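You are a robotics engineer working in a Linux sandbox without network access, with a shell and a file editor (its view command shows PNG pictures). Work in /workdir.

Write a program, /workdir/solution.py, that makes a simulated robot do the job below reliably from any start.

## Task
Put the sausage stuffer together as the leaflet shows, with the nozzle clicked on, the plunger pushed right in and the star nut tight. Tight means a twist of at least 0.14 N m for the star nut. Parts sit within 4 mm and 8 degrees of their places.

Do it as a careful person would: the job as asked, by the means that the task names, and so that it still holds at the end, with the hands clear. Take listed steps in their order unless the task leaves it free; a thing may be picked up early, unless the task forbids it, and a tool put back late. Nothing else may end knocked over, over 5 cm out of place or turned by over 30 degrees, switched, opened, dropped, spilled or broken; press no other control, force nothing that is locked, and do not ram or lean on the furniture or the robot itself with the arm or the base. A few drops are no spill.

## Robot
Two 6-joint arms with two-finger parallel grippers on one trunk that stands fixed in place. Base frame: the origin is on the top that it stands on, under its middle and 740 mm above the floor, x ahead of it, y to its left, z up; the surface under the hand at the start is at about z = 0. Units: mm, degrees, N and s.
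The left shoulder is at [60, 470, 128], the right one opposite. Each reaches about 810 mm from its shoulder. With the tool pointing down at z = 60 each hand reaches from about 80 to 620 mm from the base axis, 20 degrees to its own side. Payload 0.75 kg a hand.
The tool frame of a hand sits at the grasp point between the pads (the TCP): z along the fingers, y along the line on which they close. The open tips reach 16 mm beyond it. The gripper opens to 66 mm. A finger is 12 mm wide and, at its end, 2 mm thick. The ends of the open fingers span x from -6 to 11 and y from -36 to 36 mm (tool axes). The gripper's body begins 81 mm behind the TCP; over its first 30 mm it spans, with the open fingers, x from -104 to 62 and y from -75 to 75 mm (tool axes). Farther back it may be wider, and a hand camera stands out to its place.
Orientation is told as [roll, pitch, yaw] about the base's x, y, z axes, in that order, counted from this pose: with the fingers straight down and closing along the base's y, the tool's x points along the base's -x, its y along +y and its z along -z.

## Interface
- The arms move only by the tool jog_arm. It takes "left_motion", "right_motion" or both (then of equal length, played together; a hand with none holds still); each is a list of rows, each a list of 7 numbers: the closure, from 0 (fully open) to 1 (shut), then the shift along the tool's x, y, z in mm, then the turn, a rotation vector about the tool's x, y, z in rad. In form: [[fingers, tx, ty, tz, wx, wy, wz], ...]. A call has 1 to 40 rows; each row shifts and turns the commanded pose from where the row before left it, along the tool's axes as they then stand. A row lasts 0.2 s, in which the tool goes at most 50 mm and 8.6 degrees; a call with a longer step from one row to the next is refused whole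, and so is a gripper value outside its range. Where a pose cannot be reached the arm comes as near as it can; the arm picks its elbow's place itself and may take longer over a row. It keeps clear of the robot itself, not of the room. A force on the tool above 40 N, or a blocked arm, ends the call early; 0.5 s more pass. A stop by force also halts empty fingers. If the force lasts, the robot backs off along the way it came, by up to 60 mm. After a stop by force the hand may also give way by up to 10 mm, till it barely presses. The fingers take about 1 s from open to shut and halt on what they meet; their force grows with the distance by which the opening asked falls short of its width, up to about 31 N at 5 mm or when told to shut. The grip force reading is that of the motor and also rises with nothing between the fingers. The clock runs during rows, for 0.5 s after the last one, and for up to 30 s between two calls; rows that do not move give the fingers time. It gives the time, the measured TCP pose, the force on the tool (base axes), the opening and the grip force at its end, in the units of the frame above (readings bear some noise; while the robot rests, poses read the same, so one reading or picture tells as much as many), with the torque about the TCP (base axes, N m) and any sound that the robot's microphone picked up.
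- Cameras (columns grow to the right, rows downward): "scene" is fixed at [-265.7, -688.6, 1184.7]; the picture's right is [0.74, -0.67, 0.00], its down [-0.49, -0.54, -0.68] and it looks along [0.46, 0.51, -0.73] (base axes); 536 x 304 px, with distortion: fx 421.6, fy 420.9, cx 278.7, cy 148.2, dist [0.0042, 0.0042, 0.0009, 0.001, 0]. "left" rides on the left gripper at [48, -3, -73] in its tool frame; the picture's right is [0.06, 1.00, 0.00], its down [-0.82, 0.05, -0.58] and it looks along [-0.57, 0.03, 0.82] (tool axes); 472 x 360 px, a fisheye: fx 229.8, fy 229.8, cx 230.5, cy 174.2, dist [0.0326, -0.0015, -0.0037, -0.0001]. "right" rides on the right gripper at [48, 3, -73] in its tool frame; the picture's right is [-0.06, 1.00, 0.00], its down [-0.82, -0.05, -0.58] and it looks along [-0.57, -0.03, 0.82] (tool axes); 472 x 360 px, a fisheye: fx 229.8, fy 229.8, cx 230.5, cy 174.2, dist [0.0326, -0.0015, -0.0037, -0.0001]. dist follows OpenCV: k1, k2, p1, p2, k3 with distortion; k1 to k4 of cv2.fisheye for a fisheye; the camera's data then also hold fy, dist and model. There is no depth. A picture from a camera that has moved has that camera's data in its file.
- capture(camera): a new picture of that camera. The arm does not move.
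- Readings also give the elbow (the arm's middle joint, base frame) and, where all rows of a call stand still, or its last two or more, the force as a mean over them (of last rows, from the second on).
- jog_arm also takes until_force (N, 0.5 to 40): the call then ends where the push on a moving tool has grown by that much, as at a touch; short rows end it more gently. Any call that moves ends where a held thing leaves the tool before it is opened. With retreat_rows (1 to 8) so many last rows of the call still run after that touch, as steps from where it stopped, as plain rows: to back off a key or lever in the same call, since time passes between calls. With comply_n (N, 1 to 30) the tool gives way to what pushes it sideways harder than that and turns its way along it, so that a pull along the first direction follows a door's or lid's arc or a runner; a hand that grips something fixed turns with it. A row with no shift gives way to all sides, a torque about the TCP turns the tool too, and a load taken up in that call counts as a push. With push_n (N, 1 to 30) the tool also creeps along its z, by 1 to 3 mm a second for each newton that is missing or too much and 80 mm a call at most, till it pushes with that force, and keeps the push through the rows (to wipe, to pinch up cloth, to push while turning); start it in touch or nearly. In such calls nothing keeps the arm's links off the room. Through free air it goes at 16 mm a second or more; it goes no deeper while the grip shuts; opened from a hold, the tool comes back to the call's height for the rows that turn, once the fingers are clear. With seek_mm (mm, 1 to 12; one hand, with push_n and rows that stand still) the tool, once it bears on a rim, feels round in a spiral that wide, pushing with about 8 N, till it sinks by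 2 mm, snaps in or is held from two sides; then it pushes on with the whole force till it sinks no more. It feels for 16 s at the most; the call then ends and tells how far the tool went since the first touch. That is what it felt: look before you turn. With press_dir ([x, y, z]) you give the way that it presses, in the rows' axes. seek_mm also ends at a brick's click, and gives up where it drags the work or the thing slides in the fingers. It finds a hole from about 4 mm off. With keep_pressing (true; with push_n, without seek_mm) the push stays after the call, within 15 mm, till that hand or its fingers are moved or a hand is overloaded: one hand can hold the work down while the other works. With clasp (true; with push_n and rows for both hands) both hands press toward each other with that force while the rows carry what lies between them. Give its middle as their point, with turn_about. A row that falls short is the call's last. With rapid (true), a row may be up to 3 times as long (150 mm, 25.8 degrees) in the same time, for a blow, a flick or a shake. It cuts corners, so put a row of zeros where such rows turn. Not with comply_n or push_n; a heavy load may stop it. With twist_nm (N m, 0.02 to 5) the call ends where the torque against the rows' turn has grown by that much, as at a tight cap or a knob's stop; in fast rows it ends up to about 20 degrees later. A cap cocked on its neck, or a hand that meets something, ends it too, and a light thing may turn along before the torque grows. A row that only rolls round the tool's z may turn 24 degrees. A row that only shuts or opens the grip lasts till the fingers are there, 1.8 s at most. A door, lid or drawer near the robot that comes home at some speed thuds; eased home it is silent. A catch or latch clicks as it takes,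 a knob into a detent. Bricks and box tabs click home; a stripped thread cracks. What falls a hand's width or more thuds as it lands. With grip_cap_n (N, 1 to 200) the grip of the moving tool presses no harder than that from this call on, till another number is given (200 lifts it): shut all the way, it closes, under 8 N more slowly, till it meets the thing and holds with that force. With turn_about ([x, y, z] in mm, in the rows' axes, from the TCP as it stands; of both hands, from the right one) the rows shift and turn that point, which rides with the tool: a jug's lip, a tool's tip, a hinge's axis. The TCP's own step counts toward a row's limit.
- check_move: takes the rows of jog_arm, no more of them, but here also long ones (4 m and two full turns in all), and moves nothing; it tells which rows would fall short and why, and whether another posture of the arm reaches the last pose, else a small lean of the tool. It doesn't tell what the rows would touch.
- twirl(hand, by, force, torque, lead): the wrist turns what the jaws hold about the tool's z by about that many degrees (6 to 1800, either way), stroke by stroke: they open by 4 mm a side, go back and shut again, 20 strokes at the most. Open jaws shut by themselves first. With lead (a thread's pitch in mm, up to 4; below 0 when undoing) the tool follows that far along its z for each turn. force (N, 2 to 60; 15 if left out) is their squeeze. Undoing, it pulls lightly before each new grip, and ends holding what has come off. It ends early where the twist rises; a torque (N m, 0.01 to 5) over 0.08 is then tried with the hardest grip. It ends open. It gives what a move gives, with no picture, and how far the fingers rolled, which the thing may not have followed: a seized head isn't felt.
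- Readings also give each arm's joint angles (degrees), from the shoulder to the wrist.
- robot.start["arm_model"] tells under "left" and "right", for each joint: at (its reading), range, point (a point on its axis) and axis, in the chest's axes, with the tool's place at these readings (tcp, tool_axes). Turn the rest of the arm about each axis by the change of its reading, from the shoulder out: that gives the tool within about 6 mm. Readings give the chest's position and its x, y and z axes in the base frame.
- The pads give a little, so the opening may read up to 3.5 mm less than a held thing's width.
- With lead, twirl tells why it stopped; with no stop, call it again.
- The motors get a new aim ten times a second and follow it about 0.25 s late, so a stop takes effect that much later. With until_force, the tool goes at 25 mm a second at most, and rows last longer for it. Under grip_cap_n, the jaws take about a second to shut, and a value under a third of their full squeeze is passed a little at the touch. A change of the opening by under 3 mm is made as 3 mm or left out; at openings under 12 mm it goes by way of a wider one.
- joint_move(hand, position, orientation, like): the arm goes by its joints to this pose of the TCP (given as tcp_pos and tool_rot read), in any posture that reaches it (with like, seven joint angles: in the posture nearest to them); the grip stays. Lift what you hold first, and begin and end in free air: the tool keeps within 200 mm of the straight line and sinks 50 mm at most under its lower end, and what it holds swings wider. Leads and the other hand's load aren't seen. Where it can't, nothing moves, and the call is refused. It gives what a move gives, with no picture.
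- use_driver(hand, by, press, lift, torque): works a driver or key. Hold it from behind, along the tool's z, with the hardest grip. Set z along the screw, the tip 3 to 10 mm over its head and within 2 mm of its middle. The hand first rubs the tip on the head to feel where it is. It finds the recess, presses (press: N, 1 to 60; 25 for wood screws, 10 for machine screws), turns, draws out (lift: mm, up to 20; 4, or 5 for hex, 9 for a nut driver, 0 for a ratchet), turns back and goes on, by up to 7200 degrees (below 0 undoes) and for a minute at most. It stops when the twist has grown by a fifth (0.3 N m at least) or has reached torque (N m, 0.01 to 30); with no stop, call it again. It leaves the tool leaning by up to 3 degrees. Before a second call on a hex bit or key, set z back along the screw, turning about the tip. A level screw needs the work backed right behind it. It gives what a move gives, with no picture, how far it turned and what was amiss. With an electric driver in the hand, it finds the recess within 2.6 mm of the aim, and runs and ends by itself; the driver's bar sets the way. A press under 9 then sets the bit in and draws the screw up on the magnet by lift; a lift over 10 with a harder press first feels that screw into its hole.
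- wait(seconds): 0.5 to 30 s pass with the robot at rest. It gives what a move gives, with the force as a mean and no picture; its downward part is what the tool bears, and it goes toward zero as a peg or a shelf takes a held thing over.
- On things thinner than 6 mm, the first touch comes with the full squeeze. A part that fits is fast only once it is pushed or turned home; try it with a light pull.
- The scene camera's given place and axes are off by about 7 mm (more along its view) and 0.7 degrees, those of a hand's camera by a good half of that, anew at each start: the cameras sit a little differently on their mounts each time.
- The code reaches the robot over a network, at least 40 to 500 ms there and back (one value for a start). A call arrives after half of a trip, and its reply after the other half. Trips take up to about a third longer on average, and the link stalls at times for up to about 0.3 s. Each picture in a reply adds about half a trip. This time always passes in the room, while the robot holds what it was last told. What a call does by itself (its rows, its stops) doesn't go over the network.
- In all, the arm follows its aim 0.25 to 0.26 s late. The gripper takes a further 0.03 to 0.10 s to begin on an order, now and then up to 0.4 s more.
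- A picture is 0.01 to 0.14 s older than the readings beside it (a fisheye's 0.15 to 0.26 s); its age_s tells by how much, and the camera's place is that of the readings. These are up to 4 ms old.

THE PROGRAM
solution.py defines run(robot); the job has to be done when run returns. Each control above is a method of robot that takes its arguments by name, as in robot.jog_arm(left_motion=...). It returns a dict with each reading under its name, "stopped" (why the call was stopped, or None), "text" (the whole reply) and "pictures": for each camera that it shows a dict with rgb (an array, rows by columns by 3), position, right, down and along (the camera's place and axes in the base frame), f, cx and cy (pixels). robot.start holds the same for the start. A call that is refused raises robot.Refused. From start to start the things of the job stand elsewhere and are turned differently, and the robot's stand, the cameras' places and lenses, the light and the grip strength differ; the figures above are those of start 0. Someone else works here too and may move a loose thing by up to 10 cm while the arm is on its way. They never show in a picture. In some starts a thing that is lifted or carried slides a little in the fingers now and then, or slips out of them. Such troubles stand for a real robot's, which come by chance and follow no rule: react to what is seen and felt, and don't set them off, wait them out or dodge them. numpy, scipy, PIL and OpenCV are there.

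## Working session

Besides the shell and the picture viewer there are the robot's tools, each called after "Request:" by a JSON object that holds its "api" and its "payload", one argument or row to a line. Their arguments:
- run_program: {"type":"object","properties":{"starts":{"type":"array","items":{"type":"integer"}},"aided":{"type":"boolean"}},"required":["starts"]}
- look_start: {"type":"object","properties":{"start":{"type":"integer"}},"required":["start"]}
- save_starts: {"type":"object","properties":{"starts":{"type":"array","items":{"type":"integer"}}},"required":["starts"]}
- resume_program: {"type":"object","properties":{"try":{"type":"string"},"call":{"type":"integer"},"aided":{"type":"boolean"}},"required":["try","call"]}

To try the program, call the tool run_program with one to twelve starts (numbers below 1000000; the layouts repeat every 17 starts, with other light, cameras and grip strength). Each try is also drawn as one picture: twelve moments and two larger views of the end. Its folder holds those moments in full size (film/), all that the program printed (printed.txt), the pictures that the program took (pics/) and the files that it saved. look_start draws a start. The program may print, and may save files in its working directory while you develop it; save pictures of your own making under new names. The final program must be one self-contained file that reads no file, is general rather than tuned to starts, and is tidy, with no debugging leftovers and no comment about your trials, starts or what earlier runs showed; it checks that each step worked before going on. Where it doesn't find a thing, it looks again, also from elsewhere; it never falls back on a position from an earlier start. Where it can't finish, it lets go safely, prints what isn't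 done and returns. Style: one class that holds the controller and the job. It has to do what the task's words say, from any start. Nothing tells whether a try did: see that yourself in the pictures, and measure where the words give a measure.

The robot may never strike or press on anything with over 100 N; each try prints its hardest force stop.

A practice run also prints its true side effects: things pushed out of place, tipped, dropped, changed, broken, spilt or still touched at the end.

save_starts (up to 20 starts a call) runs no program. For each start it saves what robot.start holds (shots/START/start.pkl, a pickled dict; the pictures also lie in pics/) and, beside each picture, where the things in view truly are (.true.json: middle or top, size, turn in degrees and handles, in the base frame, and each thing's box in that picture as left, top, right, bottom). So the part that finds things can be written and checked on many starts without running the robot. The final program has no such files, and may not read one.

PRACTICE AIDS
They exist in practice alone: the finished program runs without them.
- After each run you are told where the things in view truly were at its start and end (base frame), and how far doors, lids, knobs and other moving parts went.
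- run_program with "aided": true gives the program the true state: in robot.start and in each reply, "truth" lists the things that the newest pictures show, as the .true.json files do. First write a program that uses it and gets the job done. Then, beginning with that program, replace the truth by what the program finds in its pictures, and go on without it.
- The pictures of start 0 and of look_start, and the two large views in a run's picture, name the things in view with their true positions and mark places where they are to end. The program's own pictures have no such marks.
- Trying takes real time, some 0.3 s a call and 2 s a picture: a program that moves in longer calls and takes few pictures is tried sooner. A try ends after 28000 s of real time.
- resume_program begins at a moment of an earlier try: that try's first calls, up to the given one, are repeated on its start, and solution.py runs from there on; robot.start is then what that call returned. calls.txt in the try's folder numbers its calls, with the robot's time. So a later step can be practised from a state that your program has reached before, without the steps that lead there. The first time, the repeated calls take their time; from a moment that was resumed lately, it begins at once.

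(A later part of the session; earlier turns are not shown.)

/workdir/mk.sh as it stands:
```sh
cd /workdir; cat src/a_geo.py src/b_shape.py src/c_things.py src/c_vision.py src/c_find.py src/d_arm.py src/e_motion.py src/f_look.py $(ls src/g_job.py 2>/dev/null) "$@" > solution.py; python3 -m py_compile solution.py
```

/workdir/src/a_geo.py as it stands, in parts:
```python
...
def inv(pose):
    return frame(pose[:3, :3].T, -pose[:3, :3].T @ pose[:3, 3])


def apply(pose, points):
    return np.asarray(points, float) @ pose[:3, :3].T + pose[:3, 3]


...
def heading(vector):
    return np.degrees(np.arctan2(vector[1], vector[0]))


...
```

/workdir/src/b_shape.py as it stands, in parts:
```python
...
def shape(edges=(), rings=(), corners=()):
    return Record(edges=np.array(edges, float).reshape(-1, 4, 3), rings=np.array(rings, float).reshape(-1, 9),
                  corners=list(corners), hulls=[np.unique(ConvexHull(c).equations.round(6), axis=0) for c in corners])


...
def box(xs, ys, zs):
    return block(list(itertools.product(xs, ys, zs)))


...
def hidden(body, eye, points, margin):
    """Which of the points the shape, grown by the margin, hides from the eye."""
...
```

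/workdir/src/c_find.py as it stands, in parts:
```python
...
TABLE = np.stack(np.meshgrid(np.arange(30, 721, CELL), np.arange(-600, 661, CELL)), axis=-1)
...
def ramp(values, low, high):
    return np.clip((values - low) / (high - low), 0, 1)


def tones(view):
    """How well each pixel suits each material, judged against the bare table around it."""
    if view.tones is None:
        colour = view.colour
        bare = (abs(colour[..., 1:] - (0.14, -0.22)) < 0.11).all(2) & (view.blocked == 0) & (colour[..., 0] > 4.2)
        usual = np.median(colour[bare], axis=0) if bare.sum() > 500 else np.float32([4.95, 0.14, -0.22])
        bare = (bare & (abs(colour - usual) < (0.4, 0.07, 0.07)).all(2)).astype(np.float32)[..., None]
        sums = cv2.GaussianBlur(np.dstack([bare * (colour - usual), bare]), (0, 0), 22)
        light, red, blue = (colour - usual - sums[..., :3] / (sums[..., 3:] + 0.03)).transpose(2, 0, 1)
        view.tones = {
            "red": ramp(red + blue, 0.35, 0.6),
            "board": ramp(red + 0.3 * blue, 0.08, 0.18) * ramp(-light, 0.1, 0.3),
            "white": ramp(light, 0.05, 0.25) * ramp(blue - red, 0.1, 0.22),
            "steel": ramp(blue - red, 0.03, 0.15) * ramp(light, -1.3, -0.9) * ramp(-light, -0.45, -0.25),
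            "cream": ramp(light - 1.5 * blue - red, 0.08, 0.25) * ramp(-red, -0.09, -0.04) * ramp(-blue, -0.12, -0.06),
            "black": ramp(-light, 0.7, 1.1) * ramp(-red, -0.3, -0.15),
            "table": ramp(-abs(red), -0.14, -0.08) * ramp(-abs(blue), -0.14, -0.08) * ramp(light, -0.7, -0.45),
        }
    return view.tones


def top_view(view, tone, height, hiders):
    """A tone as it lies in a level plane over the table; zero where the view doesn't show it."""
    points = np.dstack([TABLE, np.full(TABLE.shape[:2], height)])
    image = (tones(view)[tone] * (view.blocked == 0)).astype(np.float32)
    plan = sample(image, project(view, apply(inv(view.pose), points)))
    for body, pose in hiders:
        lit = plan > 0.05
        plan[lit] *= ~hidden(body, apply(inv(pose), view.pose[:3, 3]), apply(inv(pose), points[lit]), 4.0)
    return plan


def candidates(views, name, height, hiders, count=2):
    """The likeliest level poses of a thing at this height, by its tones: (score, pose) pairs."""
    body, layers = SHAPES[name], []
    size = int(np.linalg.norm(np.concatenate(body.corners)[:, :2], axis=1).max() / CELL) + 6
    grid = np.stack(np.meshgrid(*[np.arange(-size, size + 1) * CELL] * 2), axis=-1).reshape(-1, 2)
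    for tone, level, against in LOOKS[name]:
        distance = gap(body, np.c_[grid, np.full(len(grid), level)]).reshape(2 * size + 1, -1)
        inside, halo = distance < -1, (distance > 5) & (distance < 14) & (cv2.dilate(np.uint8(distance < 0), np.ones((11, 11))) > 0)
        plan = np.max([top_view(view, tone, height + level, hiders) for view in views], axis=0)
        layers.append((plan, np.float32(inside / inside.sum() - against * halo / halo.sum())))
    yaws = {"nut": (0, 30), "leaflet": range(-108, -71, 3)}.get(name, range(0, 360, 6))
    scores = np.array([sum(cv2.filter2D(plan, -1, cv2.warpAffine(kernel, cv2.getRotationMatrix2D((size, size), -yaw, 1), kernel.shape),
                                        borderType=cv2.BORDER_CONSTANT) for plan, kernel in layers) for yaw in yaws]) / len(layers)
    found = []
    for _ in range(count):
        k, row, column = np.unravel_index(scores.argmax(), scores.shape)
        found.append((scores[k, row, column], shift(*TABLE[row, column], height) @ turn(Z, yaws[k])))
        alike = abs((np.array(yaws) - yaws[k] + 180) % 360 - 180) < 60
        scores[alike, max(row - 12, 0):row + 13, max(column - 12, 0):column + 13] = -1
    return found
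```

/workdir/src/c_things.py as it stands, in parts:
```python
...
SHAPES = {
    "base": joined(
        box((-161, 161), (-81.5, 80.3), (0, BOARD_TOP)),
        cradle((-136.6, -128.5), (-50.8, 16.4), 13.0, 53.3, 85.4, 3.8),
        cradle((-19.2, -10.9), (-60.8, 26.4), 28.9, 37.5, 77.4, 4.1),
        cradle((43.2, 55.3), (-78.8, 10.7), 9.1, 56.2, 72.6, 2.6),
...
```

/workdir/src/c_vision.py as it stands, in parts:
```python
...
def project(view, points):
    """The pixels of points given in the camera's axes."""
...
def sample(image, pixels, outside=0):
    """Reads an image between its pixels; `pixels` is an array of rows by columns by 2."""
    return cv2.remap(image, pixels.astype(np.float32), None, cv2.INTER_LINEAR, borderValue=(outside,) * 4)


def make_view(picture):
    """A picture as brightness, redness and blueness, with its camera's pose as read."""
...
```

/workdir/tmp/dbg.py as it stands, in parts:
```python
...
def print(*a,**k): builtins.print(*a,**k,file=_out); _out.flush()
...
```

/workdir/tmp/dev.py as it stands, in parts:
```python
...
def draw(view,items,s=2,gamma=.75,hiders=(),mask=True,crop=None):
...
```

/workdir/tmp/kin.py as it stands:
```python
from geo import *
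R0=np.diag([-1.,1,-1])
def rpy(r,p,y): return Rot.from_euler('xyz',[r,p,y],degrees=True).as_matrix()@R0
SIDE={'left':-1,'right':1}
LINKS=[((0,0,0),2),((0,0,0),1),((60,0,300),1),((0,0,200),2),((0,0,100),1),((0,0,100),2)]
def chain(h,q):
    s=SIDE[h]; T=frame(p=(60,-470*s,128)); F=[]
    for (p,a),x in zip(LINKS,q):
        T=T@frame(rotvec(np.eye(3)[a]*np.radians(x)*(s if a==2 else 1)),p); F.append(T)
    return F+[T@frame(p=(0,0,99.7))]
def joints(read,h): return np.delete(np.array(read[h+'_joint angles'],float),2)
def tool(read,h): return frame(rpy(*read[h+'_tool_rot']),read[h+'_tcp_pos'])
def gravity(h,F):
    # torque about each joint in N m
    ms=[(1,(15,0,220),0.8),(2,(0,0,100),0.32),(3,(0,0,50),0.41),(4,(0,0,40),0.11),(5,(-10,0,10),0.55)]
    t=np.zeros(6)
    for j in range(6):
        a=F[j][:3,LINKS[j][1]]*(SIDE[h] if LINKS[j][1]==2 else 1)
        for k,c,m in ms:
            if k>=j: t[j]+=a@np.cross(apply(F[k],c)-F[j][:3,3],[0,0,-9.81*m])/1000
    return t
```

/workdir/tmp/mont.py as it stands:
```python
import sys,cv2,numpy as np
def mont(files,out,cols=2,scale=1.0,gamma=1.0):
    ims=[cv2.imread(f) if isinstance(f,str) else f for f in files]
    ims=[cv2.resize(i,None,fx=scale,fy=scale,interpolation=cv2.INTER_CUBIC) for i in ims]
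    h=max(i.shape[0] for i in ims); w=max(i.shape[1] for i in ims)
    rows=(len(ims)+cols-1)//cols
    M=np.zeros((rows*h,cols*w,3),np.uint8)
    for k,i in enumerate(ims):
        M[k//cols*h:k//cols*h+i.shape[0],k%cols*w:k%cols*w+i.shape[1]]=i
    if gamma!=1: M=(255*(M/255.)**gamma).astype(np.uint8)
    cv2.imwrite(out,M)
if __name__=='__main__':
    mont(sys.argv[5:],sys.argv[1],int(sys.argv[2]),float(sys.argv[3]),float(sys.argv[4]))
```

```bash
cd /workdir; cat > tmp/z1.py <<'EOF'
exec(open('/workdir/tmp/dev.py').read())
import json
NAMES={'stuffer barrel':'barrel','plunger':'plunger','stuffer lever':'lever','sausage nozzle':'nozzle','star nut':'nut','leaflet':'leaflet'}
def truth_of(st):
    out={}
    for f in glob.glob(f'/workdir/shots/{st%17}/pics/*.true.json'):
        for t in json.load(open(f))['things']: out[NAMES.get(t['name'],t['name'])]=t
    return out
def load(path):
    d=pickle.load(open(path,'rb'))
    for v in d['views']:
        w=make_view(v.lens); v.colour,v.contrast=w.colour,w.contrast
    return d
HEIGHT=dict(barrel=42,nozzle=30,plunger=32,lever=10,nut=11,leaflet=0)
if __name__=='__main__':
  for path in sorted(glob.glob('/workdir/runs/01[23]_start*/log.pkl')):
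    st=int(path.split('start')[1].split('/')[0]); d=load(path); tr=truth_of(st)
    sv=[v for v in d['views'] if getattr(v,'tag','')=='survey']
    hid=[(SHAPES['base'],d['places']['base'])]
    print('start',st)
    for name in ('leaflet','barrel','nozzle','plunger','lever','nut'):
        t0=time.time()
        views=d['views'] if name=='leaflet' else sv
        c=candidates(views,name,HEIGHT[name],hid,3)
        t=tr.get(name)
        print('  %-8s'%name,t and (t['centre'],t['yaw']),' | '.join('%.2f (%d,%d) %d'%(s,p[0,3],p[1,3],heading(p[:,0])) for s,p in c),'%.1fs'%(time.time()-t0))
EOF
python3 tmp/z1.py
```

```text
start 0
  leaflet  ([703.0, 117.0, 133.0], -89.0) 0.54 (681,36) -90 | 0.53 (681,246) -90 | 0.49 (681,-3) -90 2.5s
  barrel   ([273.0, 259.0, 42.0], 10.0) 0.78 (276,249) 96 | 0.77 (270,306) -90 | 0.74 (270,291) 90 0.5s
  nozzle   ([446.0, 379.0, 30.0], -141.0) 0.93 (450,381) -120 | 0.71 (453,378) 78 | 0.64 (678,303) 180 0.5s
  plunger  ([308.0, -132.0, 33.0], -83.0) 0.84 (309,-156) -84 | 0.80 (306,-117) -84 | 0.65 (303,-114) 102 0.4s
  lever    ([570.0, -306.0, 8.0], -90.0) 0.80 (564,-309) 90 | 0.74 (564,-255) -90 | 0.64 (564,-348) 90 0.8s
  nut      ([448.0, 276.0, 11.0], 154.0) 0.88 (444,279) 0 | 0.67 (705,390) 29 | 0.56 (708,480) 0 0.1s
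start 12
  leaflet  ([644.0, 251.0, 133.0], -81.0) 0.52 (681,447) -90 | 0.51 (681,156) -90 | 0.48 (681,207) -90 2.4s
  barrel   ([249.0, 262.0, 42.0], 19.0) 0.73 (240,291) -78 | 0.72 (531,-555) -48 | 0.71 (543,-567) 138 0.4s
  nozzle   ([404.0, 423.0, 30.0], -115.0) 0.98 (396,429) -90 | 0.68 (399,426) 102 | 0.60 (630,33) 150 0.5s
  plunger  ([230.0, 51.0, 33.0], -72.0) 0.84 (228,45) -72 | 0.69 (216,84) -72 | 0.62 (231,42) 108 0.4s
  lever    ([469.0, -169.0, 6.0], -135.0) 0.70 (465,-162) -131 | 0.65 (459,-168) 42 | 0.64 (504,-123) -131 0.8s
  nut      ([472.0, 357.0, 11.0], 23.0) 0.94 (459,363) 0 | 0.73 (711,219) 0 | 0.66 (456,648) 29 0.1s
start 13
  leaflet  ([617.0, 65.0, 133.0], -96.0) 0.55 (681,447) -90 | 0.53 (681,-144) -90 | 0.53 (681,327) -90 2.6s
  barrel   ([168.0, 149.0, 42.0], 14.0) 0.84 (159,177) -78 | 0.77 (171,132) 108 | 0.76 (159,171) 102 0.5s
  nozzle   ([329.0, 360.0, 30.0], -129.0) 0.99 (324,363) -108 | 0.68 (321,360) 59 | 0.63 (708,-84) -96 0.6s
  plunger  ([204.0, -159.0, 33.0], -117.0) 0.84 (210,-144) -114 | 0.72 (192,-183) -120 | 0.66 (210,-147) 66 0.5s
  lever    ([454.0, -303.0, 8.0], -104.0) 0.78 (450,-303) 78 | 0.77 (453,-288) -108 | 0.71 (465,-249) -108 0.8s
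  nut      ([366.0, 203.0, 11.0], 171.0) 0.88 (357,207) 0 | 0.68 (318,363) 0 | 0.68 (456,648) 29 0.1s
start 15
  leaflet  ([601.0, 15.0, 133.0], -90.0) 0.53 (681,-183) -90 | 0.52 (681,447) -90 | 0.49 (681,-222) -90 2.5s
  barrel   ([192.0, 80.0, 42.0], -22.0) 0.84 (696,-285) 90 | 0.83 (696,-276) -90 | 0.77 (699,-237) -96 0.5s
  nozzle   ([136.0, 237.0, 30.0], -80.0) 0.91 (138,237) -59 | 0.70 (141,234) 114 | 0.65 (531,-180) -167 0.6s
  plunger  ([120.0, -192.0, 33.0], -66.0) 0.67 (111,-186) -66 | 0.58 (126,-219) 114 | 0.56 (129,-225) -66 0.4s
  lever    ([467.0, -201.0, 6.0], 87.0) 0.78 (459,-201) -96 | 0.77 (459,-198) 90 | 0.73 (459,-237) 90 0.7s
  nut      ([440.0, 162.0, 11.0], 42.0) 0.76 (438,156) 0 | 0.63 (711,-141) 0 | 0.59 (42,-66) 0 0.1s
start 2
  leaflet  ([691.0, 198.0, 133.0], -92.0) 0.54 (681,339) -90 | 0.50 (675,66) -90 | 0.50 (675,300) -90 2.4s
  barrel   ([192.0, 253.0, 42.0], 30.0) 0.69 (531,-558) -41 | 0.68 (645,-30) 6 | 0.68 (543,-573) 132 0.5s
  nozzle   ([327.0, 401.0, 30.0], -75.0) 0.94 (330,399) -54 | 0.77 (708,66) 96 | 0.73 (174,294) -54 0.6s
  plunger  ([279.0, -96.0, 33.0], -53.0) 0.87 (273,-87) -54 | 0.68 (300,-126) -54 | 0.64 (270,-81) 126 0.4s
  lever    ([455.0, -230.0, 8.0], -106.0) 0.84 (453,-225) -108 | 0.77 (465,-186) -108 | 0.73 (456,-216) 78 0.8s
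  nut      ([550.0, 393.0, 11.0], -100.0) 0.77 (543,393) 29 | 0.67 (459,648) 29 | 0.65 (708,54) 0 0.1s
start 4
  leaflet  ([608.0, 157.0, 133.0], -90.0) 0.51 (681,447) -90 | 0.50 (681,54) -90 | 0.50 (681,0) -90 2.6s
  barrel   ([100.0, 159.0, 42.0], 22.0) 0.81 (696,-282) 90 | 0.79 (696,-276) -90 | 0.76 (699,-111) -96 0.5s
  nozzle   ([195.0, 370.0, 30.0], -108.0) 0.94 (195,369) -90 | 0.85 (678,498) -174 | 0.82 (642,495) 0 0.5s
  plunger  ([123.0, -172.0, 33.0], -117.0) 0.76 (129,-159) -114 | 0.66 (114,-198) -120 | 0.58 (132,-153) 66 0.4s
  lever    ([394.0, -205.0, 6.0], -175.0) 0.72 (387,-198) 0 | 0.68 (396,-198) -174 | 0.57 (348,-198) 0 0.8s
  nut      ([376.0, 300.0, 11.0], 18.0) 0.85 (372,303) 0 | 0.70 (681,84) 29 | 0.65 (459,648) 29 0.1s
start 5
  leaflet  ([589.0, 257.0, 133.0], -82.0) 0.53 (681,141) -90 | 0.52 (681,447) -90 | 0.48 (681,102) -90 2.5s
  barrel   ([147.0, 215.0, 42.0], 33.0) 0.70 (522,-576) 0 | 0.68 (525,-576) 180 | 0.57 (177,201) 102 0.4s
  nozzle   ([243.0, 424.0, 30.0], -145.0) 0.88 (249,432) -126 | 0.71 (117,279) -59 | 0.69 (237,414) 72 0.6s
  plunger  ([250.0, -101.0, 33.0], -94.0) 0.84 (255,-111) -96 | 0.80 (255,-72) -90 | 0.65 (255,-75) 90 0.4s
  lever    ([415.0, -196.0, 8.0], 88.0) 0.83 (417,-201) 90 | 0.79 (417,-195) -90 | 0.78 (417,-240) 90 0.8s
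  nut      ([377.0, 412.0, 11.0], -124.0) 0.96 (378,417) 0 | 0.86 (654,222) 29 | 0.67 (42,648) 0 0.1s
start 7
  leaflet  None 0.54 (681,420) -90 | 0.54 (681,-15) -90 | 0.52 (675,381) -90 2.4s
  barrel   ([227.0, 212.0, 42.0], 33.0) 0.79 (225,222) 114 | 0.78 (222,225) -59 | 0.71 (549,-564) 144 0.5s
  nozzle   ([463.0, 399.0, 30.0], -146.0) 0.93 (465,402) -120 | 0.73 (708,-81) -96 | 0.72 (708,-84) 96 0.5s
  plunger  ([199.0, -20.0, 33.0], -66.0) 0.84 (201,-24) -66 | 0.71 (195,-6) 114 | 0.63 (186,15) -66 0.4s
  lever    ([431.0, -126.0, 6.0], -136.0) 0.75 (417,-123) 48 | 0.72 (426,-114) -138 | 0.67 (465,-75) -138 0.8s
  nut      ([547.0, 420.0, 11.0], -43.0) 0.68 (543,423) 0 | 0.58 (180,87) 29 | 0.57 (147,-405) 0 0.1s
start 9
  leaflet  ([682.0, 111.0, 133.0], -86.0) 0.55 (681,285) -90 | 0.53 (681,36) -90 | 0.51 (675,246) -90 2.4s
  barrel   ([285.0, 239.0, 42.0], 5.0) 0.78 (294,279) -90 | 0.77 (297,216) 96 | 0.73 (294,234) -84 0.5s
  nozzle   ([459.0, 365.0, 30.0], -113.0) 0.91 (468,369) -90 | 0.72 (462,369) 72 | 0.66 (687,531) -23 0.6s
  plunger  ([244.0, -76.0, 33.0], -96.0) 0.86 (249,-81) -96 | 0.76 (252,-42) -96 | 0.64 (252,-72) 84 0.4s
  lever    ([491.0, -247.0, 18.0], 20.0) 0.69 (495,-246) -156 | 0.68 (495,-249) 24 | 0.61 (453,-261) 18 0.8s
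  nut      ([473.0, 284.0, 11.0], -106.0) 0.87 (474,291) 0 | 0.66 (459,645) 29 | 0.63 (381,648) 0 0.1s
```

```bash
cd /workdir; cat > tmp/z2.py <<'EOF'
exec(open('/workdir/tmp/z1.py').read().split("if __name__")[0])
ims=[]
for path in sorted(glob.glob('/workdir/runs/01[23]_start*/log.pkl')):
    st=int(path.split('start')[1].split('/')[0]); d=load(path); tr=truth_of(st)
    sv=[v for v in d['views'] if getattr(v,'tag','')=='survey']
    ims.append(draw(sv[0],[],1))
mont(ims,'tmp/a.png',3)
EOF
python3 tmp/z2.py
```

```text
(no output)
```

View /workdir/tmp/a.png

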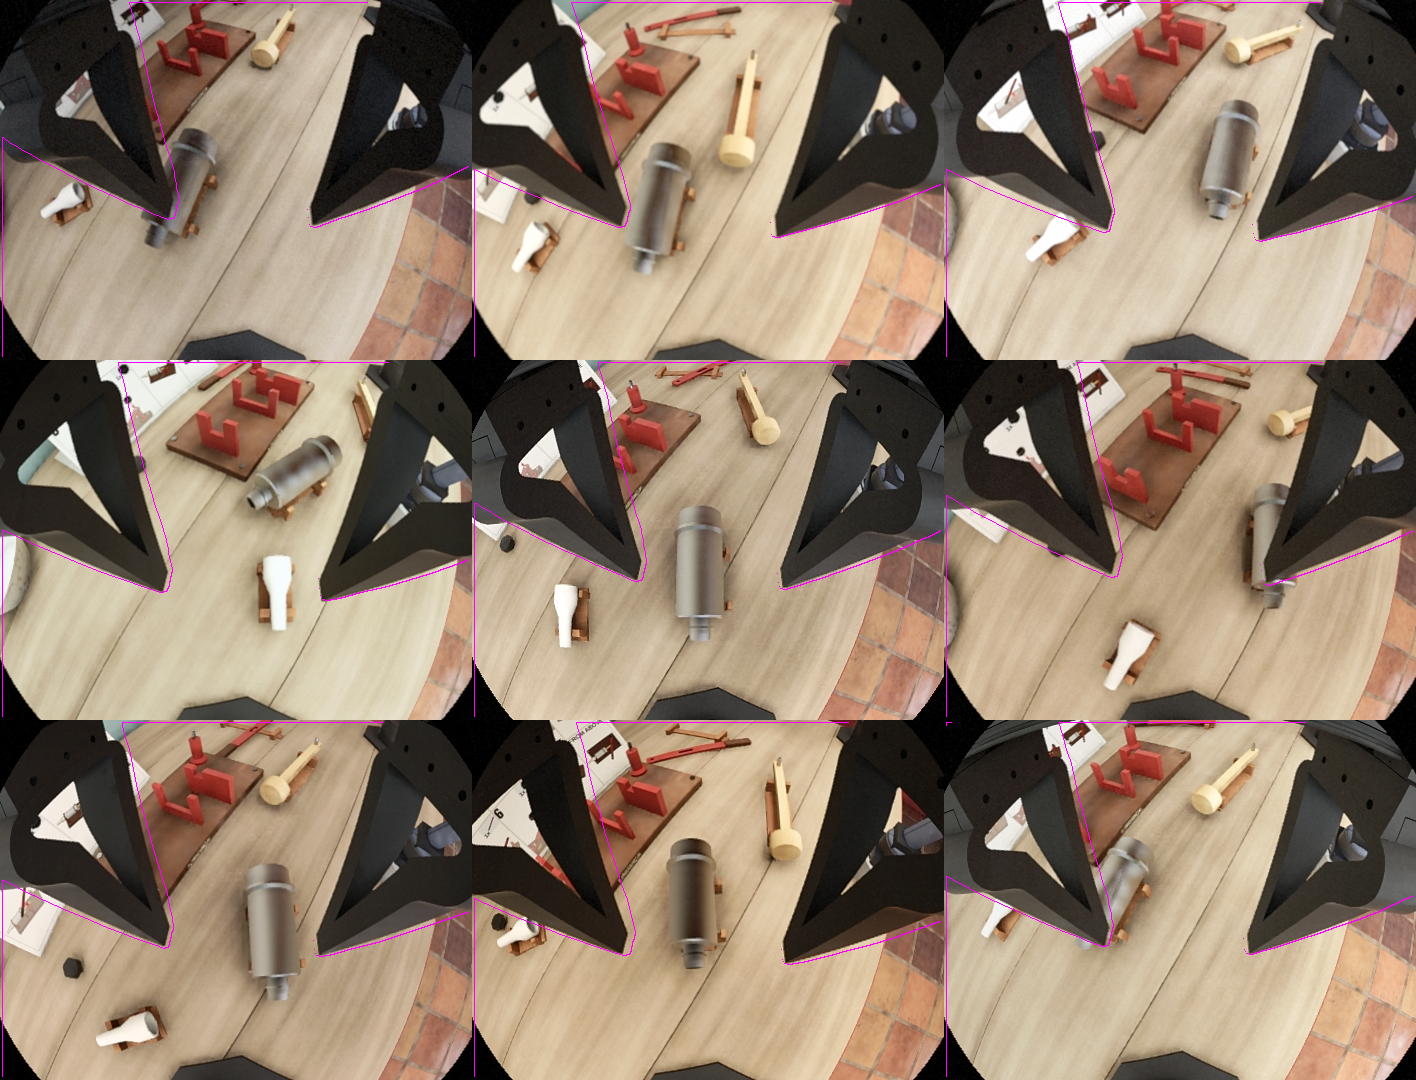

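```bash
cd /workdir; python3 - <<'EOF'
s=open('src/c_find.py').read()
s=s.replace('''"steel": ramp(blue - red, 0.03, 0.15) * ramp(light, -1.3, -0.9) * ramp(-light, -0.45, -0.25),''',
'''"steel": ramp(blue - red - 0.3 * np.minimum(light, 0), 0.04, 0.14) * ramp(light, -1.5, -1.1) * ramp(-light, -0.4, -0.2),''')
a=s.index('def top_view'); b=s.index('def candidates')
s=s[:a]+'''def top_view(views, tone, height, hiders):
    """A tone as it lies in a level plane over the table; near views count the most."""
    points, total, weights = np.dstack([TABLE, np.full(TABLE.shape[:2], height)]), 0.0, 0.0
    for view in views:
        local = apply(inv(view.pose), points)
        pixels = project(view, local)
        weight = (sample(view.blocked, pixels, 1) == 0) * (300 / np.maximum(np.linalg.norm(local, axis=2), 250)) ** 4
        for body, pose in hiders:
            eye, corners = apply(inv(pose), view.pose[:3, 3]), np.concatenate(body.corners)
            behind = weight > 0.01
            behind[behind] = hidden(box(*zip(corners.min(0), corners.max(0))), eye, apply(inv(pose), points[behind]), 4.0)
            weight[behind] *= ~hidden(body, eye, apply(inv(pose), points[behind]), 4.0)
        total, weights = total + weight * sample(tones(view)[tone].astype(np.float32), pixels), weights + weight
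    return np.float32(total / (weights + 0.05))


'''+s[b:]
s=s.replace("plan = np.max([top_view(view, tone, height + level, hiders) for view in views], axis=0)\n        layers.append((plan, np.float32(","layers.append((top_view(views, tone, height + level, hiders), np.float32(")
open('src/c_find.py','w').write(s)
EOF
python3 tmp/z1.py
```

```text
start 0
  leaflet  ([703.0, 117.0, 133.0], -89.0) 0.39 (609,117) -90 | 0.33 (609,156) -90 | 0.32 (609,78) -90 3.3s
  barrel   ([273.0, 259.0, 42.0], 10.0) 0.59 (276,252) -78 | 0.56 (279,231) 102 | 0.49 (267,291) -78 0.6s
  nozzle   ([446.0, 379.0, 30.0], -141.0) 0.92 (447,381) -120 | 0.64 (444,378) 48 | 0.48 (609,285) -90 0.7s
  plunger  ([308.0, -132.0, 33.0], -83.0) 0.71 (306,-126) -84 | 0.59 (309,-165) -84 | 0.57 (309,-162) 96 0.6s
  lever    ([570.0, -306.0, 8.0], -90.0) 0.77 (564,-309) 90 | 0.74 (564,-249) -90 | 0.61 (564,-348) 90 1.2s
  nut      ([448.0, 276.0, 11.0], 154.0) 0.92 (447,276) 0 | 0.38 (42,564) 0 | 0.34 (708,-69) 0 0.2s
start 12
  leaflet  ([644.0, 251.0, 133.0], -81.0) 0.44 (546,243) -81 | 0.37 (537,282) -81 | 0.37 (675,447) -90 3.0s
  barrel   ([249.0, 262.0, 42.0], 19.0) 0.74 (246,264) -72 | 0.69 (252,249) 108 | 0.56 (522,-561) 156 0.5s
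  nozzle   ([404.0, 423.0, 30.0], -115.0) 0.94 (396,429) -96 | 0.64 (396,426) 78 | 0.56 (516,405) -72 0.5s
  plunger  ([230.0, 51.0, 33.0], -72.0) 0.66 (228,48) -72 | 0.51 (228,51) 108 | 0.45 (216,87) -72 0.5s
  lever    ([469.0, -169.0, 6.0], -135.0) 0.68 (510,-120) -131 | 0.63 (471,-162) -131 | 0.60 (462,-177) 48 1.0s
  nut      ([472.0, 357.0, 11.0], 23.0) 0.92 (465,363) 0 | 0.48 (711,219) 0 | 0.41 (42,-60) 0 0.2s
start 13
  leaflet  ([617.0, 65.0, 133.0], -96.0) 0.40 (681,123) -90 | 0.39 (675,57) -90 | 0.37 (681,162) -90 3.3s
  barrel   ([168.0, 149.0, 42.0], 14.0) 0.74 (168,150) -78 | 0.73 (174,120) 102 | 0.61 (168,159) 108 0.5s
  nozzle   ([329.0, 360.0, 30.0], -129.0) 0.89 (321,363) -108 | 0.63 (321,360) 66 | 0.56 (528,-108) -162 0.6s
  plunger  ([204.0, -159.0, 33.0], -117.0) 0.69 (207,-147) -114 | 0.56 (210,-141) 66 | 0.54 (189,-186) -114 0.6s
  lever    ([454.0, -303.0, 8.0], -104.0) 0.77 (453,-300) 78 | 0.73 (453,-288) -102 | 0.71 (462,-249) -102 1.2s
  nut      ([366.0, 203.0, 11.0], 171.0) 0.85 (360,207) 0 | 0.33 (57,-69) 0 | 0.32 (84,69) 29 0.2s
start 15
  leaflet  ([601.0, 15.0, 133.0], -90.0) 0.47 (501,9) -90 | 0.39 (501,48) -90 | 0.39 (501,-30) -90 3.2s
  barrel   ([192.0, 80.0, 42.0], -22.0) 0.72 (195,90) -108 | 0.70 (696,-300) 90 | 0.69 (183,60) 66 0.5s
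  nozzle   ([136.0, 237.0, 30.0], -80.0) 0.88 (138,234) -59 | 0.67 (531,-180) -167 | 0.63 (138,234) 114 0.6s
  plunger  ([120.0, -192.0, 33.0], -66.0) 0.58 (114,-189) -66 | 0.49 (129,-222) 114 | 0.46 (132,-228) -66 0.5s
  lever    ([467.0, -201.0, 6.0], 87.0) 0.70 (462,-201) -96 | 0.69 (453,-267) 84 | 0.65 (456,-228) 84 1.0s
  nut      ([440.0, 162.0, 11.0], 42.0) 0.70 (438,159) 0 | 0.43 (42,-66) 0 | 0.41 (711,-141) 0 0.2s
start 2
  leaflet  ([691.0, 198.0, 133.0], -92.0) 0.44 (594,204) -93 | 0.38 (591,165) -90 | 0.37 (594,243) -93 2.9s
  barrel   ([192.0, 253.0, 42.0], 30.0) 0.75 (201,249) -59 | 0.72 (210,231) 119 | 0.52 (528,-558) 144 0.6s
  nozzle   ([327.0, 401.0, 30.0], -75.0) 0.94 (330,399) -54 | 0.64 (330,399) 114 | 0.53 (708,117) -96 0.6s
  plunger  ([279.0, -96.0, 33.0], -53.0) 0.75 (276,-90) -54 | 0.56 (276,-87) 126 | 0.54 (303,-129) -54 0.5s
  lever    ([455.0, -230.0, 8.0], -106.0) 0.74 (471,-174) -108 | 0.73 (456,-225) -108 | 0.71 (450,-237) 72 1.1s
  nut      ([550.0, 393.0, 11.0], -100.0) 0.86 (546,396) 0 | 0.35 (42,561) 0 | 0.33 (51,-72) 29 0.3s
start 4
  leaflet  ([608.0, 157.0, 133.0], -90.0) 0.48 (510,159) -90 | 0.41 (510,198) -90 | 0.40 (510,120) -90 3.3s
  barrel   ([100.0, 159.0, 42.0], 22.0) 0.68 (696,-282) 90 | 0.67 (696,-273) -90 | 0.63 (99,165) -66 0.6s
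  nozzle   ([195.0, 370.0, 30.0], -108.0) 0.94 (195,372) -90 | 0.65 (195,369) 90 | 0.62 (528,648) -167 0.6s
  plunger  ([123.0, -172.0, 33.0], -117.0) 0.68 (129,-162) -114 | 0.57 (132,-153) 66 | 0.52 (111,-201) -114 0.6s
  lever    ([394.0, -205.0, 6.0], -175.0) 0.69 (387,-204) 6 | 0.68 (402,-201) -174 | 0.56 (507,-192) -174 1.2s
  nut      ([376.0, 300.0, 11.0], 18.0) 0.94 (375,303) 0 | 0.34 (681,84) 29 | 0.34 (129,177) 0 0.3s
start 5
  leaflet  ([589.0, 257.0, 133.0], -82.0) 0.46 (501,252) -81 | 0.41 (681,270) -90 | 0.40 (675,441) -90 3.1s
  barrel   ([147.0, 215.0, 42.0], 33.0) 0.72 (159,219) -54 | 0.71 (492,-576) 0 | 0.69 (504,-576) 180 0.5s
  nozzle   ([243.0, 424.0, 30.0], -145.0) 0.91 (249,429) -126 | 0.63 (249,429) 48 | 0.55 (483,384) 90 0.6s
  plunger  ([250.0, -101.0, 33.0], -94.0) 0.72 (255,-87) -96 | 0.63 (252,-126) -96 | 0.60 (252,-123) 84 0.6s
  lever    ([415.0, -196.0, 8.0], 88.0) 0.73 (417,-192) -90 | 0.68 (420,-261) 90 | 0.61 (417,-153) -90 1.1s
  nut      ([377.0, 412.0, 11.0], -124.0) 0.95 (381,417) 0 | 0.57 (654,222) 0 | 0.33 (60,-78) 0 0.3s
start 7
  leaflet  None 0.44 (552,177) -93 | 0.36 (552,138) -90 | 0.36 (555,216) -93 3.3s
  barrel   ([227.0, 212.0, 42.0], 33.0) 0.55 (228,219) -59 | 0.55 (540,-558) -41 | 0.55 (543,-558) 144 0.5s
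  nozzle   ([463.0, 399.0, 30.0], -146.0) 0.92 (462,402) -126 | 0.63 (462,399) 48 | 0.56 (582,366) -174 0.6s
  plunger  ([199.0, -20.0, 33.0], -66.0) 0.59 (204,-24) -66 | 0.52 (204,-24) 114 | 0.45 (186,15) -66 0.6s
  lever    ([431.0, -126.0, 6.0], -136.0) 0.46 (417,-123) 48 | 0.42 (444,-96) -138 | 0.39 (426,-585) 180 1.0s
  nut      ([547.0, 420.0, 11.0], -43.0) 0.87 (543,420) 0 | 0.38 (483,-543) 0 | 0.37 (105,81) 0 0.2s
start 9
  leaflet  ([682.0, 111.0, 133.0], -86.0) 0.44 (594,108) -84 | 0.38 (675,132) -90 | 0.37 (591,147) -87 2.9s
  barrel   ([285.0, 239.0, 42.0], 5.0) 0.72 (294,237) -84 | 0.68 (297,216) 96 | 0.54 (291,276) -84 0.5s
  nozzle   ([459.0, 365.0, 30.0], -113.0) 0.94 (465,369) -90 | 0.65 (465,369) 78 | 0.53 (471,330) 108 0.6s
  plunger  ([244.0, -76.0, 33.0], -96.0) 0.70 (252,-57) -96 | 0.60 (249,-96) -96 | 0.56 (252,-51) 84 0.5s
  lever    ([491.0, -247.0, 18.0], 20.0) 0.71 (501,-246) -162 | 0.68 (489,-246) 18 | 0.65 (450,-261) 18 1.1s
  nut      ([473.0, 284.0, 11.0], -106.0) 0.91 (477,291) 0 | 0.37 (51,576) 0 | 0.37 (42,-48) 0 0.2s
```

```bash
cd /workdir; cat tmp/t7.py | head -80; cat tmp/partm.py; python3 - <<'EOF'
import pickle
d=pickle.load(open('/workdir/runs/005_start4/log.pkl','rb'))
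print(type(d),len(d)); x=d[21]; print(type(x), x.keys() if hasattr(x,'keys') else [type(i) for i in x])
EOF
```

```text
import sys,pickle; sys.path.insert(0,'tmp')
from kin import *; from fit0 import *; from partm import *; from mont import mont
np.set_printoptions(suppress=True,linewidth=200,precision=2)
CAL={'005_start4':dict(b=(-0.61,6.56),left=[-0.18,-0.29,0.79,-0.55,-0.66,-0.2,3.88,2.63,5.37,0.09,0.13,0.06],right=[-0.12,-0.21,0.17,1.2,-1.25,-0.42,0.85,-2.63,2.53,-0.42,0.06,0.03]),
'005_start6':dict(b=(-7.5,7.5),left=[0.16,-0.09,0.67,-1.85,1.56,1.48,0.46,0.13,3.82,-0.11,0.3,0.13],right=[2.7,0.29,-0.32,-4.78,-0.59,-0.42,6.94,1.48,-1.76,-0.36,-0.42,-0.27])}
def truecam(p,y):
    h=p['cam']; y=np.array(y); q=joints(p['read'],h); Tt=tool(p['read'],h)
    return chain(h,q+y[:6])[-1]@inv(chain(h,q)[-1])@Tt@frame(p=y[6:9])@inv(Tt)@cam_pose(p)@frame(rotvec(np.radians(y[9:12])))
TR={'005_start4':{'stuffer barrel':((100,159,42),-68),'plunger':((123,-172,32),-117),'stuffer lever':((394,-205,6),-175),'sausage nozzle':((195,370,30),-88),'star nut':((376,300,11),18)},
'005_start6':{'stuffer barrel':((224,174,42),-69),'plunger':((223,-130,32),-115),'stuffer lever':((480,-390,8),-141),'sausage nozzle':((268,372,30),-121),'star nut':((458,276,11),172)}}
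res={}
for name,build,P,fixed in(('stuffer barrel',barrel,BA,('x0','x9')),('sausage nozzle',nozzle,NO,('x0','x9')),('plunger',plunger,PL,('x0','x9')),('stuffer lever',lever,LE,('x0','x9')),('star nut',nut,NU,('z1','zb','r'))):
    obs=[]; m=build(P); Ws=[]
    for run in CAL:
        L=pickle.load(open(f'runs/{run}/log.pkl','rb')); c,yaw=TR[run][name]; W=frame(rz(yaw),c)
        for p in L:
            if p['tag']!=name: continue
            C=truecam(p,CAL[run][p['cam']]); prep(p)
            if name=='star nut': pass
            T,q,r=fitpose(m,inv(C)@W,p,sigs=(7,6,5,4,4,3,3,2,2),prior=(5,.02))
            if np.isfinite(q) and q>.3: obs.append([p,T]); Ws.append((W,C))
    P=dict(P); print(name)
    bundle(build,P,[k for k in P if k not in fixed],obs,(3,3,2,2,2,1.5,1.5,1,1,1,1))
    print(np.array([untwist(inv(W)@C@T)*[1,1,1,57,57,57] for (p,T),(W,C) in zip(obs,Ws)]))
    m=build(P); ims=[]
    for p,T in obs:
        c=project(T[:3,3],p); x,y=np.clip([471-c[0],359-c[1]],120,[352,240]).astype(int)
        ims.append(overlay(p,[(m,T)],s=3)[(y-120)*3:(y+120)*3,(x-105)*3:(x+105)*3])
    mont(ims[-6:],f'tmp/p_{name.split()[-1]}.png',3); res[name]=P
pickle.dump(res,open('tmp/parts.pkl','wb'))
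from geo import *
def circ(c,r,n=12): return [(c[0]+r*np.cos(a),c[1]+r*np.sin(a)) for a in np.arange(n)*2*np.pi/n]
def ring(c,r,axis,h,sign,tone,counts=None):
    """rim of a hole in a face whose normal is sign*axis"""
    from geo import _axes
    A=_axes(axis); n=counts[0] if counts else max(12,int(2*np.pi*r/2.5)); a=2*np.pi*(np.arange(n)+.5)/n
    u=np.c_[np.cos(a),np.sin(a),0*a]; z=np.array([0,0,1.])
    E=np.stack(np.broadcast_arrays(np.r_[c,h]+r*u,np.cross(z,u),sign*z,sign*z-.01*u),1)
    return NS(edges=E@A,rings=np.zeros((0,9)),solids=[],tone=tone,counts=[n])
BA=dict(x0=-78,r0=9.5,x1=-76,rs=11.5,xb=-63,rb=13,xb2=-61,rn=11,xf=-50.5,rf=26.5,xc=-48,R=28.5,f0=49,f1=53,RF=33,x9=78,ri=25,rh=8)
def barrel(P,counts=None,planes=True):
    p=NS(**P); c=iter(counts or [None]*20)
    return model(lathe([(p.x0,0),(p.x0,p.r0),(p.x1,p.rs),(p.xb,p.rs),(p.xb,p.rb),(p.xb2,p.rb),(p.xb2,p.rn),(p.xf,p.rn),(p.xf,p.rf),(p.xc,p.R),(p.f0,p.R),(p.f0,p.RF),(p.f1,p.RF),(p.f1,p.R),(p.x9,p.R),(p.x9,0)],0,(0,0),'steel',counts=next(c),step=2.5),
      ring((0,0),p.ri,0,p.x9,1,'steel',next(c)),ring((0,0),p.rh,0,p.x0,-1,'steel',next(c)),planes=planes)
NO=dict(x0=-42.5,r0=7,x1=0,r1=9.5,x2=20,R=17,x9=42.5,ri=13.5)
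def nozzle(P,counts=None,planes=True):
    p=NS(**P); c=iter(counts or [None]*20)
    return model(lathe([(p.x0,0),(p.x0,p.r0),(p.x1,p.r1),(p.x2,p.R),(p.x9,p.R),(p.x9,0)],0,(0,0),'white',counts=next(c),step=2,crease=40),ring((0,0),p.ri,0,p.x9,1,'white',next(c)),planes=planes)
PL=dict(x0=-108,r0=22,x1=-105,R=24,x2=-82,w=8,t=8,b=-8,x9=108,px=96,pr=4,pz=26,pc=23,pr2=2.5)
def plunger(P,counts=None,planes=True):
    p=NS(**P); c=iter(counts or [None]*20)
    return model(lathe([(p.x0,0),(p.x0,p.r0),(p.x1,p.R),(p.x2,p.R),(p.x2,0)],0,(0,0),'cream',counts=next(c),step=2.5),
      box((p.x2,-p.w,p.b),(p.x9,p.w,p.t),'cream',counts=next(c)),lathe([(p.t,p.pr),(p.pc,p.pr),(p.pz,p.pr2),(p.pz,0)],2,(p.px,0),'steel',counts=next(c),step=1.5),planes=planes)
LE=dict(x0=-124.5,c=4,w=12,t=4,x1=64,hw=10,ht=7,x9=124.5,hx=-112.5,hr=4.5,s0=-52,s1=-20,sw=5,hz=0,h0=64)
def lever(P,counts=None,planes=True):
    p=NS(**P); c=iter(counts or [None]*20)
    return model(prism([(p.x0,p.w-p.c),(p.x0,p.c-p.w),(p.x0+p.c,-p.w),(p.x1,-p.w),(p.x1,p.w),(p.x0+p.c,p.w)],2,-p.t,p.t,'red',counts=next(c)),
      box((p.h0,-p.hw,p.hz-p.ht),(p.x9,p.hw,p.hz+p.ht),'brown',counts=next(c)),ring((p.hx,0),p.hr,2,p.t,1,'red',next(c)),
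      prism([(p.s0,-p.sw),(p.s1,-p.sw),(p.s1,p.sw),(p.s0,p.sw)],2,p.t-.01,p.t,'red',counts=next(c),hole=True,step=2),planes=planes)
NU=dict(r=16,a=8,z0=-3,z1=11,rb=8,zb=-11)
def nut(P,counts=None,planes=True):
    p=NS(**P); c=iter(counts or [None]*20)
    o=[(p.r*np.cos(np.radians(60*k+s*p.a)),p.r*np.sin(np.radians(60*k+s*p.a))) for k in range(6) for s in(-1,1)]
    return model(prism(o,2,p.z0,p.z1,'black',counts=next(c),step=2),lathe([(p.zb,0),(p.zb,p.rb),(p.z0,p.rb)],2,(0,0),'black',counts=next(c),step=2),planes=planes)
FI=dict(xa=-.8,xb=8.1,zt=16,yt=0.1,yb=0.8,xc=-21,yc=5.8,xd=20,yd=5.8,xe=23,ye=20.6,z1=-41)
def finger(P,w,counts=None,planes=True):
    p=NS(**P); c=iter(counts or [None]*20); o=[]
    for s in(1,-1):
        f=lambda Q:[(x,s*(y+w/2),z) for x,y,z in Q]
        o.append(loft(f([(p.xa,p.yt,p.zt),(p.xb,p.yt,p.zt),(p.xb,p.yt+p.yb,p.zt),(p.xa,p.yt+p.yb,p.zt)]),f([(p.xc,p.yc,p.z1),(p.xd,p.yd,p.z1),(p.xe,p.ye,p.z1),(p.xc,p.ye,p.z1)]),'black',counts=next(c),step=1.5))
    return model(*o,planes=planes)
<class 'list'> 67
<class 'dict'> dict_keys(['position', 'right', 'down', 'along', 'f', 'cx', 'cy', 'fy', 'dist', 'model', 'age_s', 'rgb', 'cam', 'tag', 'read', 'truth'])
```

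View /workdir/tmp/p_barrel.png

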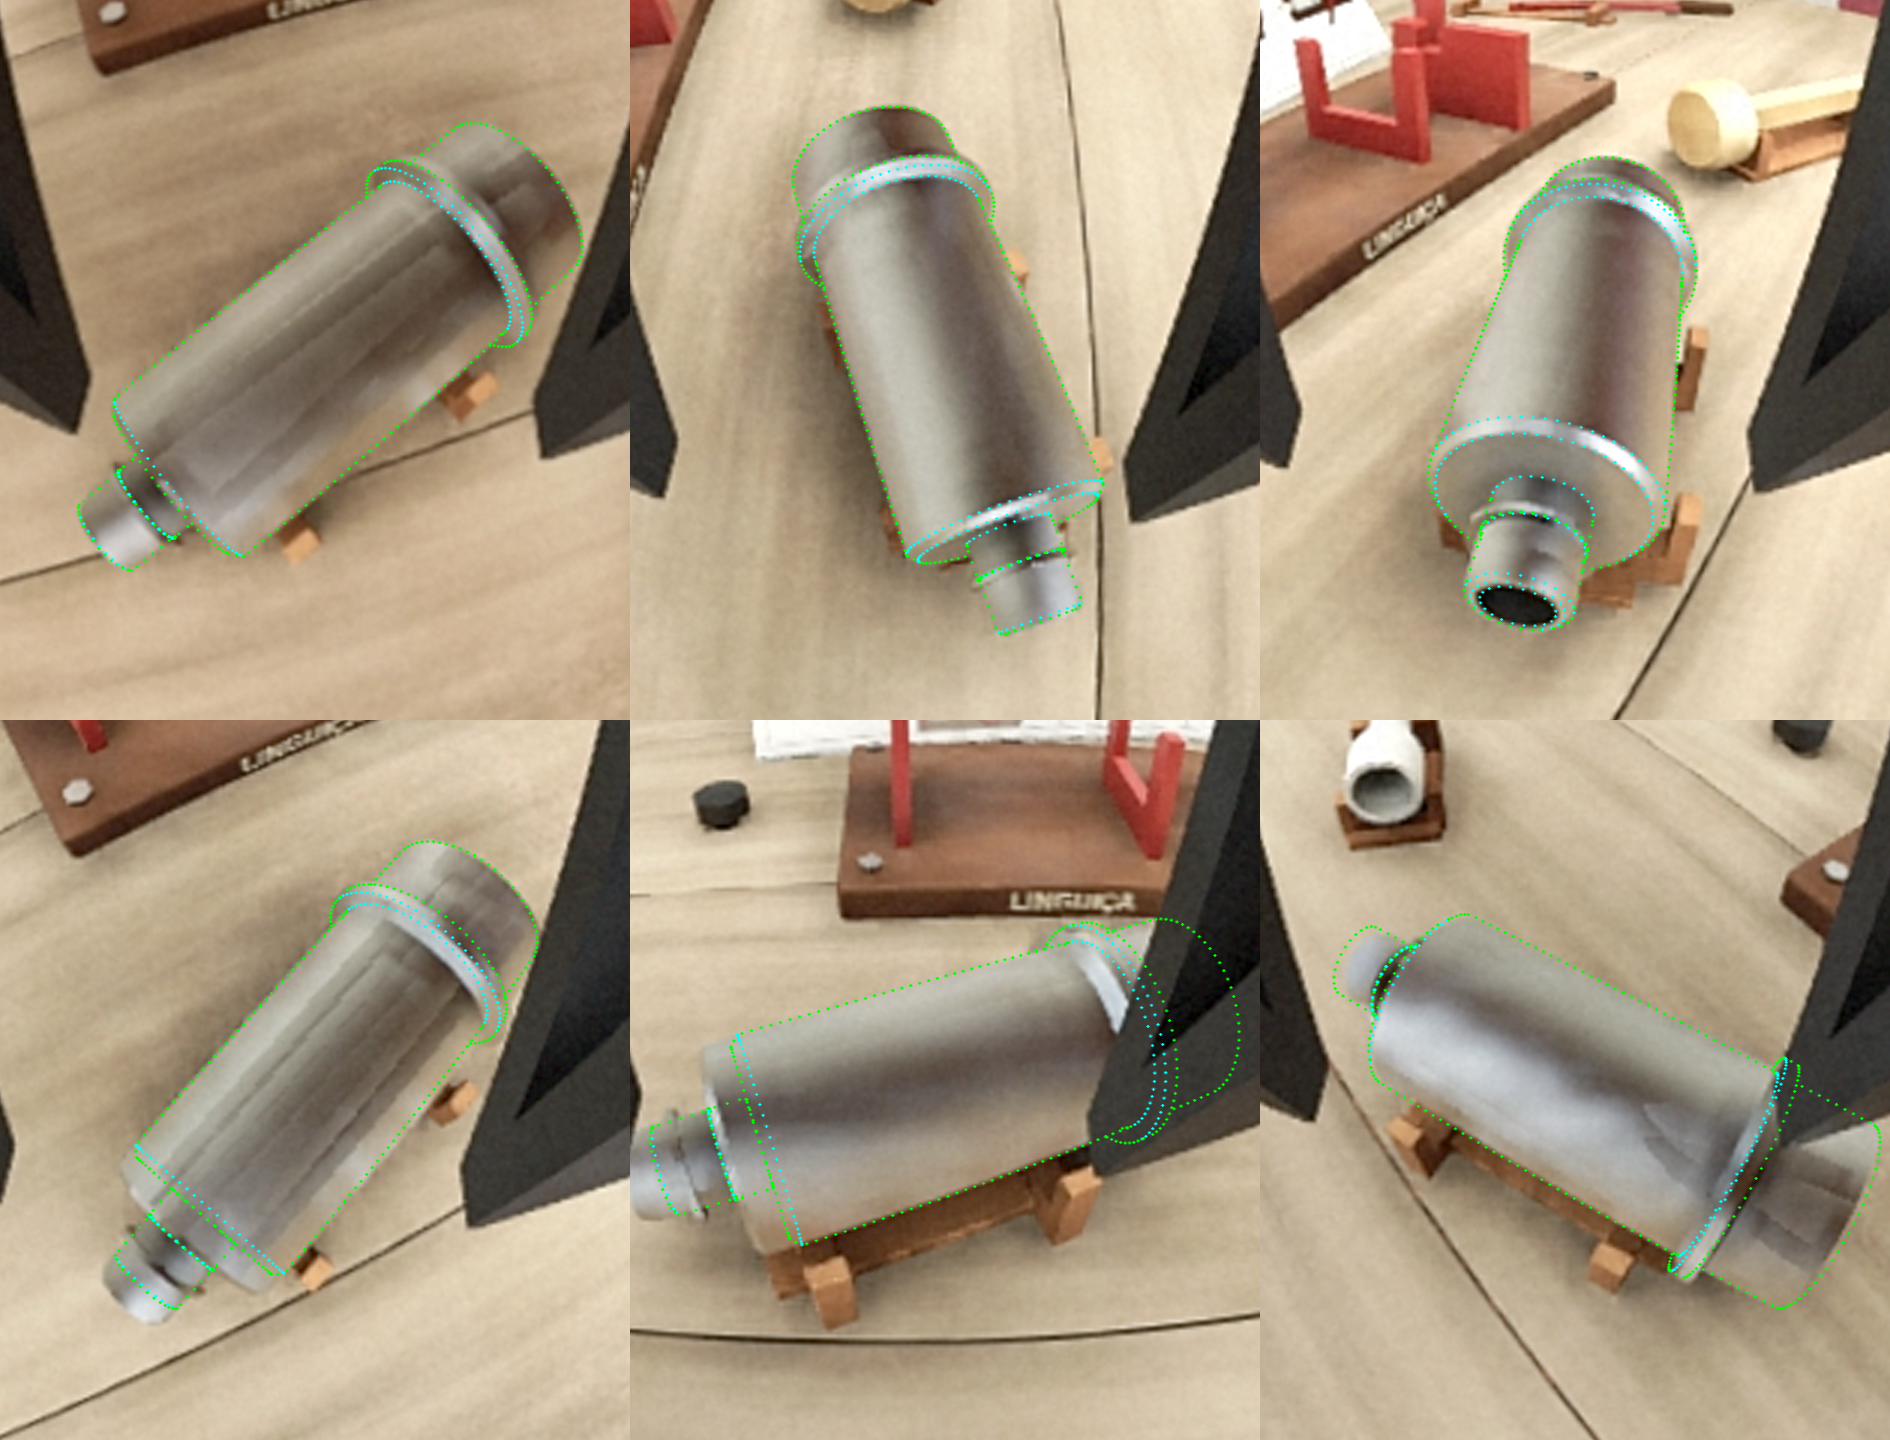

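```bash
cd /workdir; python3 - <<'EOF'
import cv2
a=[cv2.resize(cv2.imread(f'tmp/p_{n}.png'),None,fx=.7,fy=.7,interpolation=cv2.INTER_AREA) for n in('nozzle','nut')]
cv2.imwrite('tmp/a.png',a[0]);cv2.imwrite('tmp/b.png',a[1])
EOF
```

```text
(no output)
```

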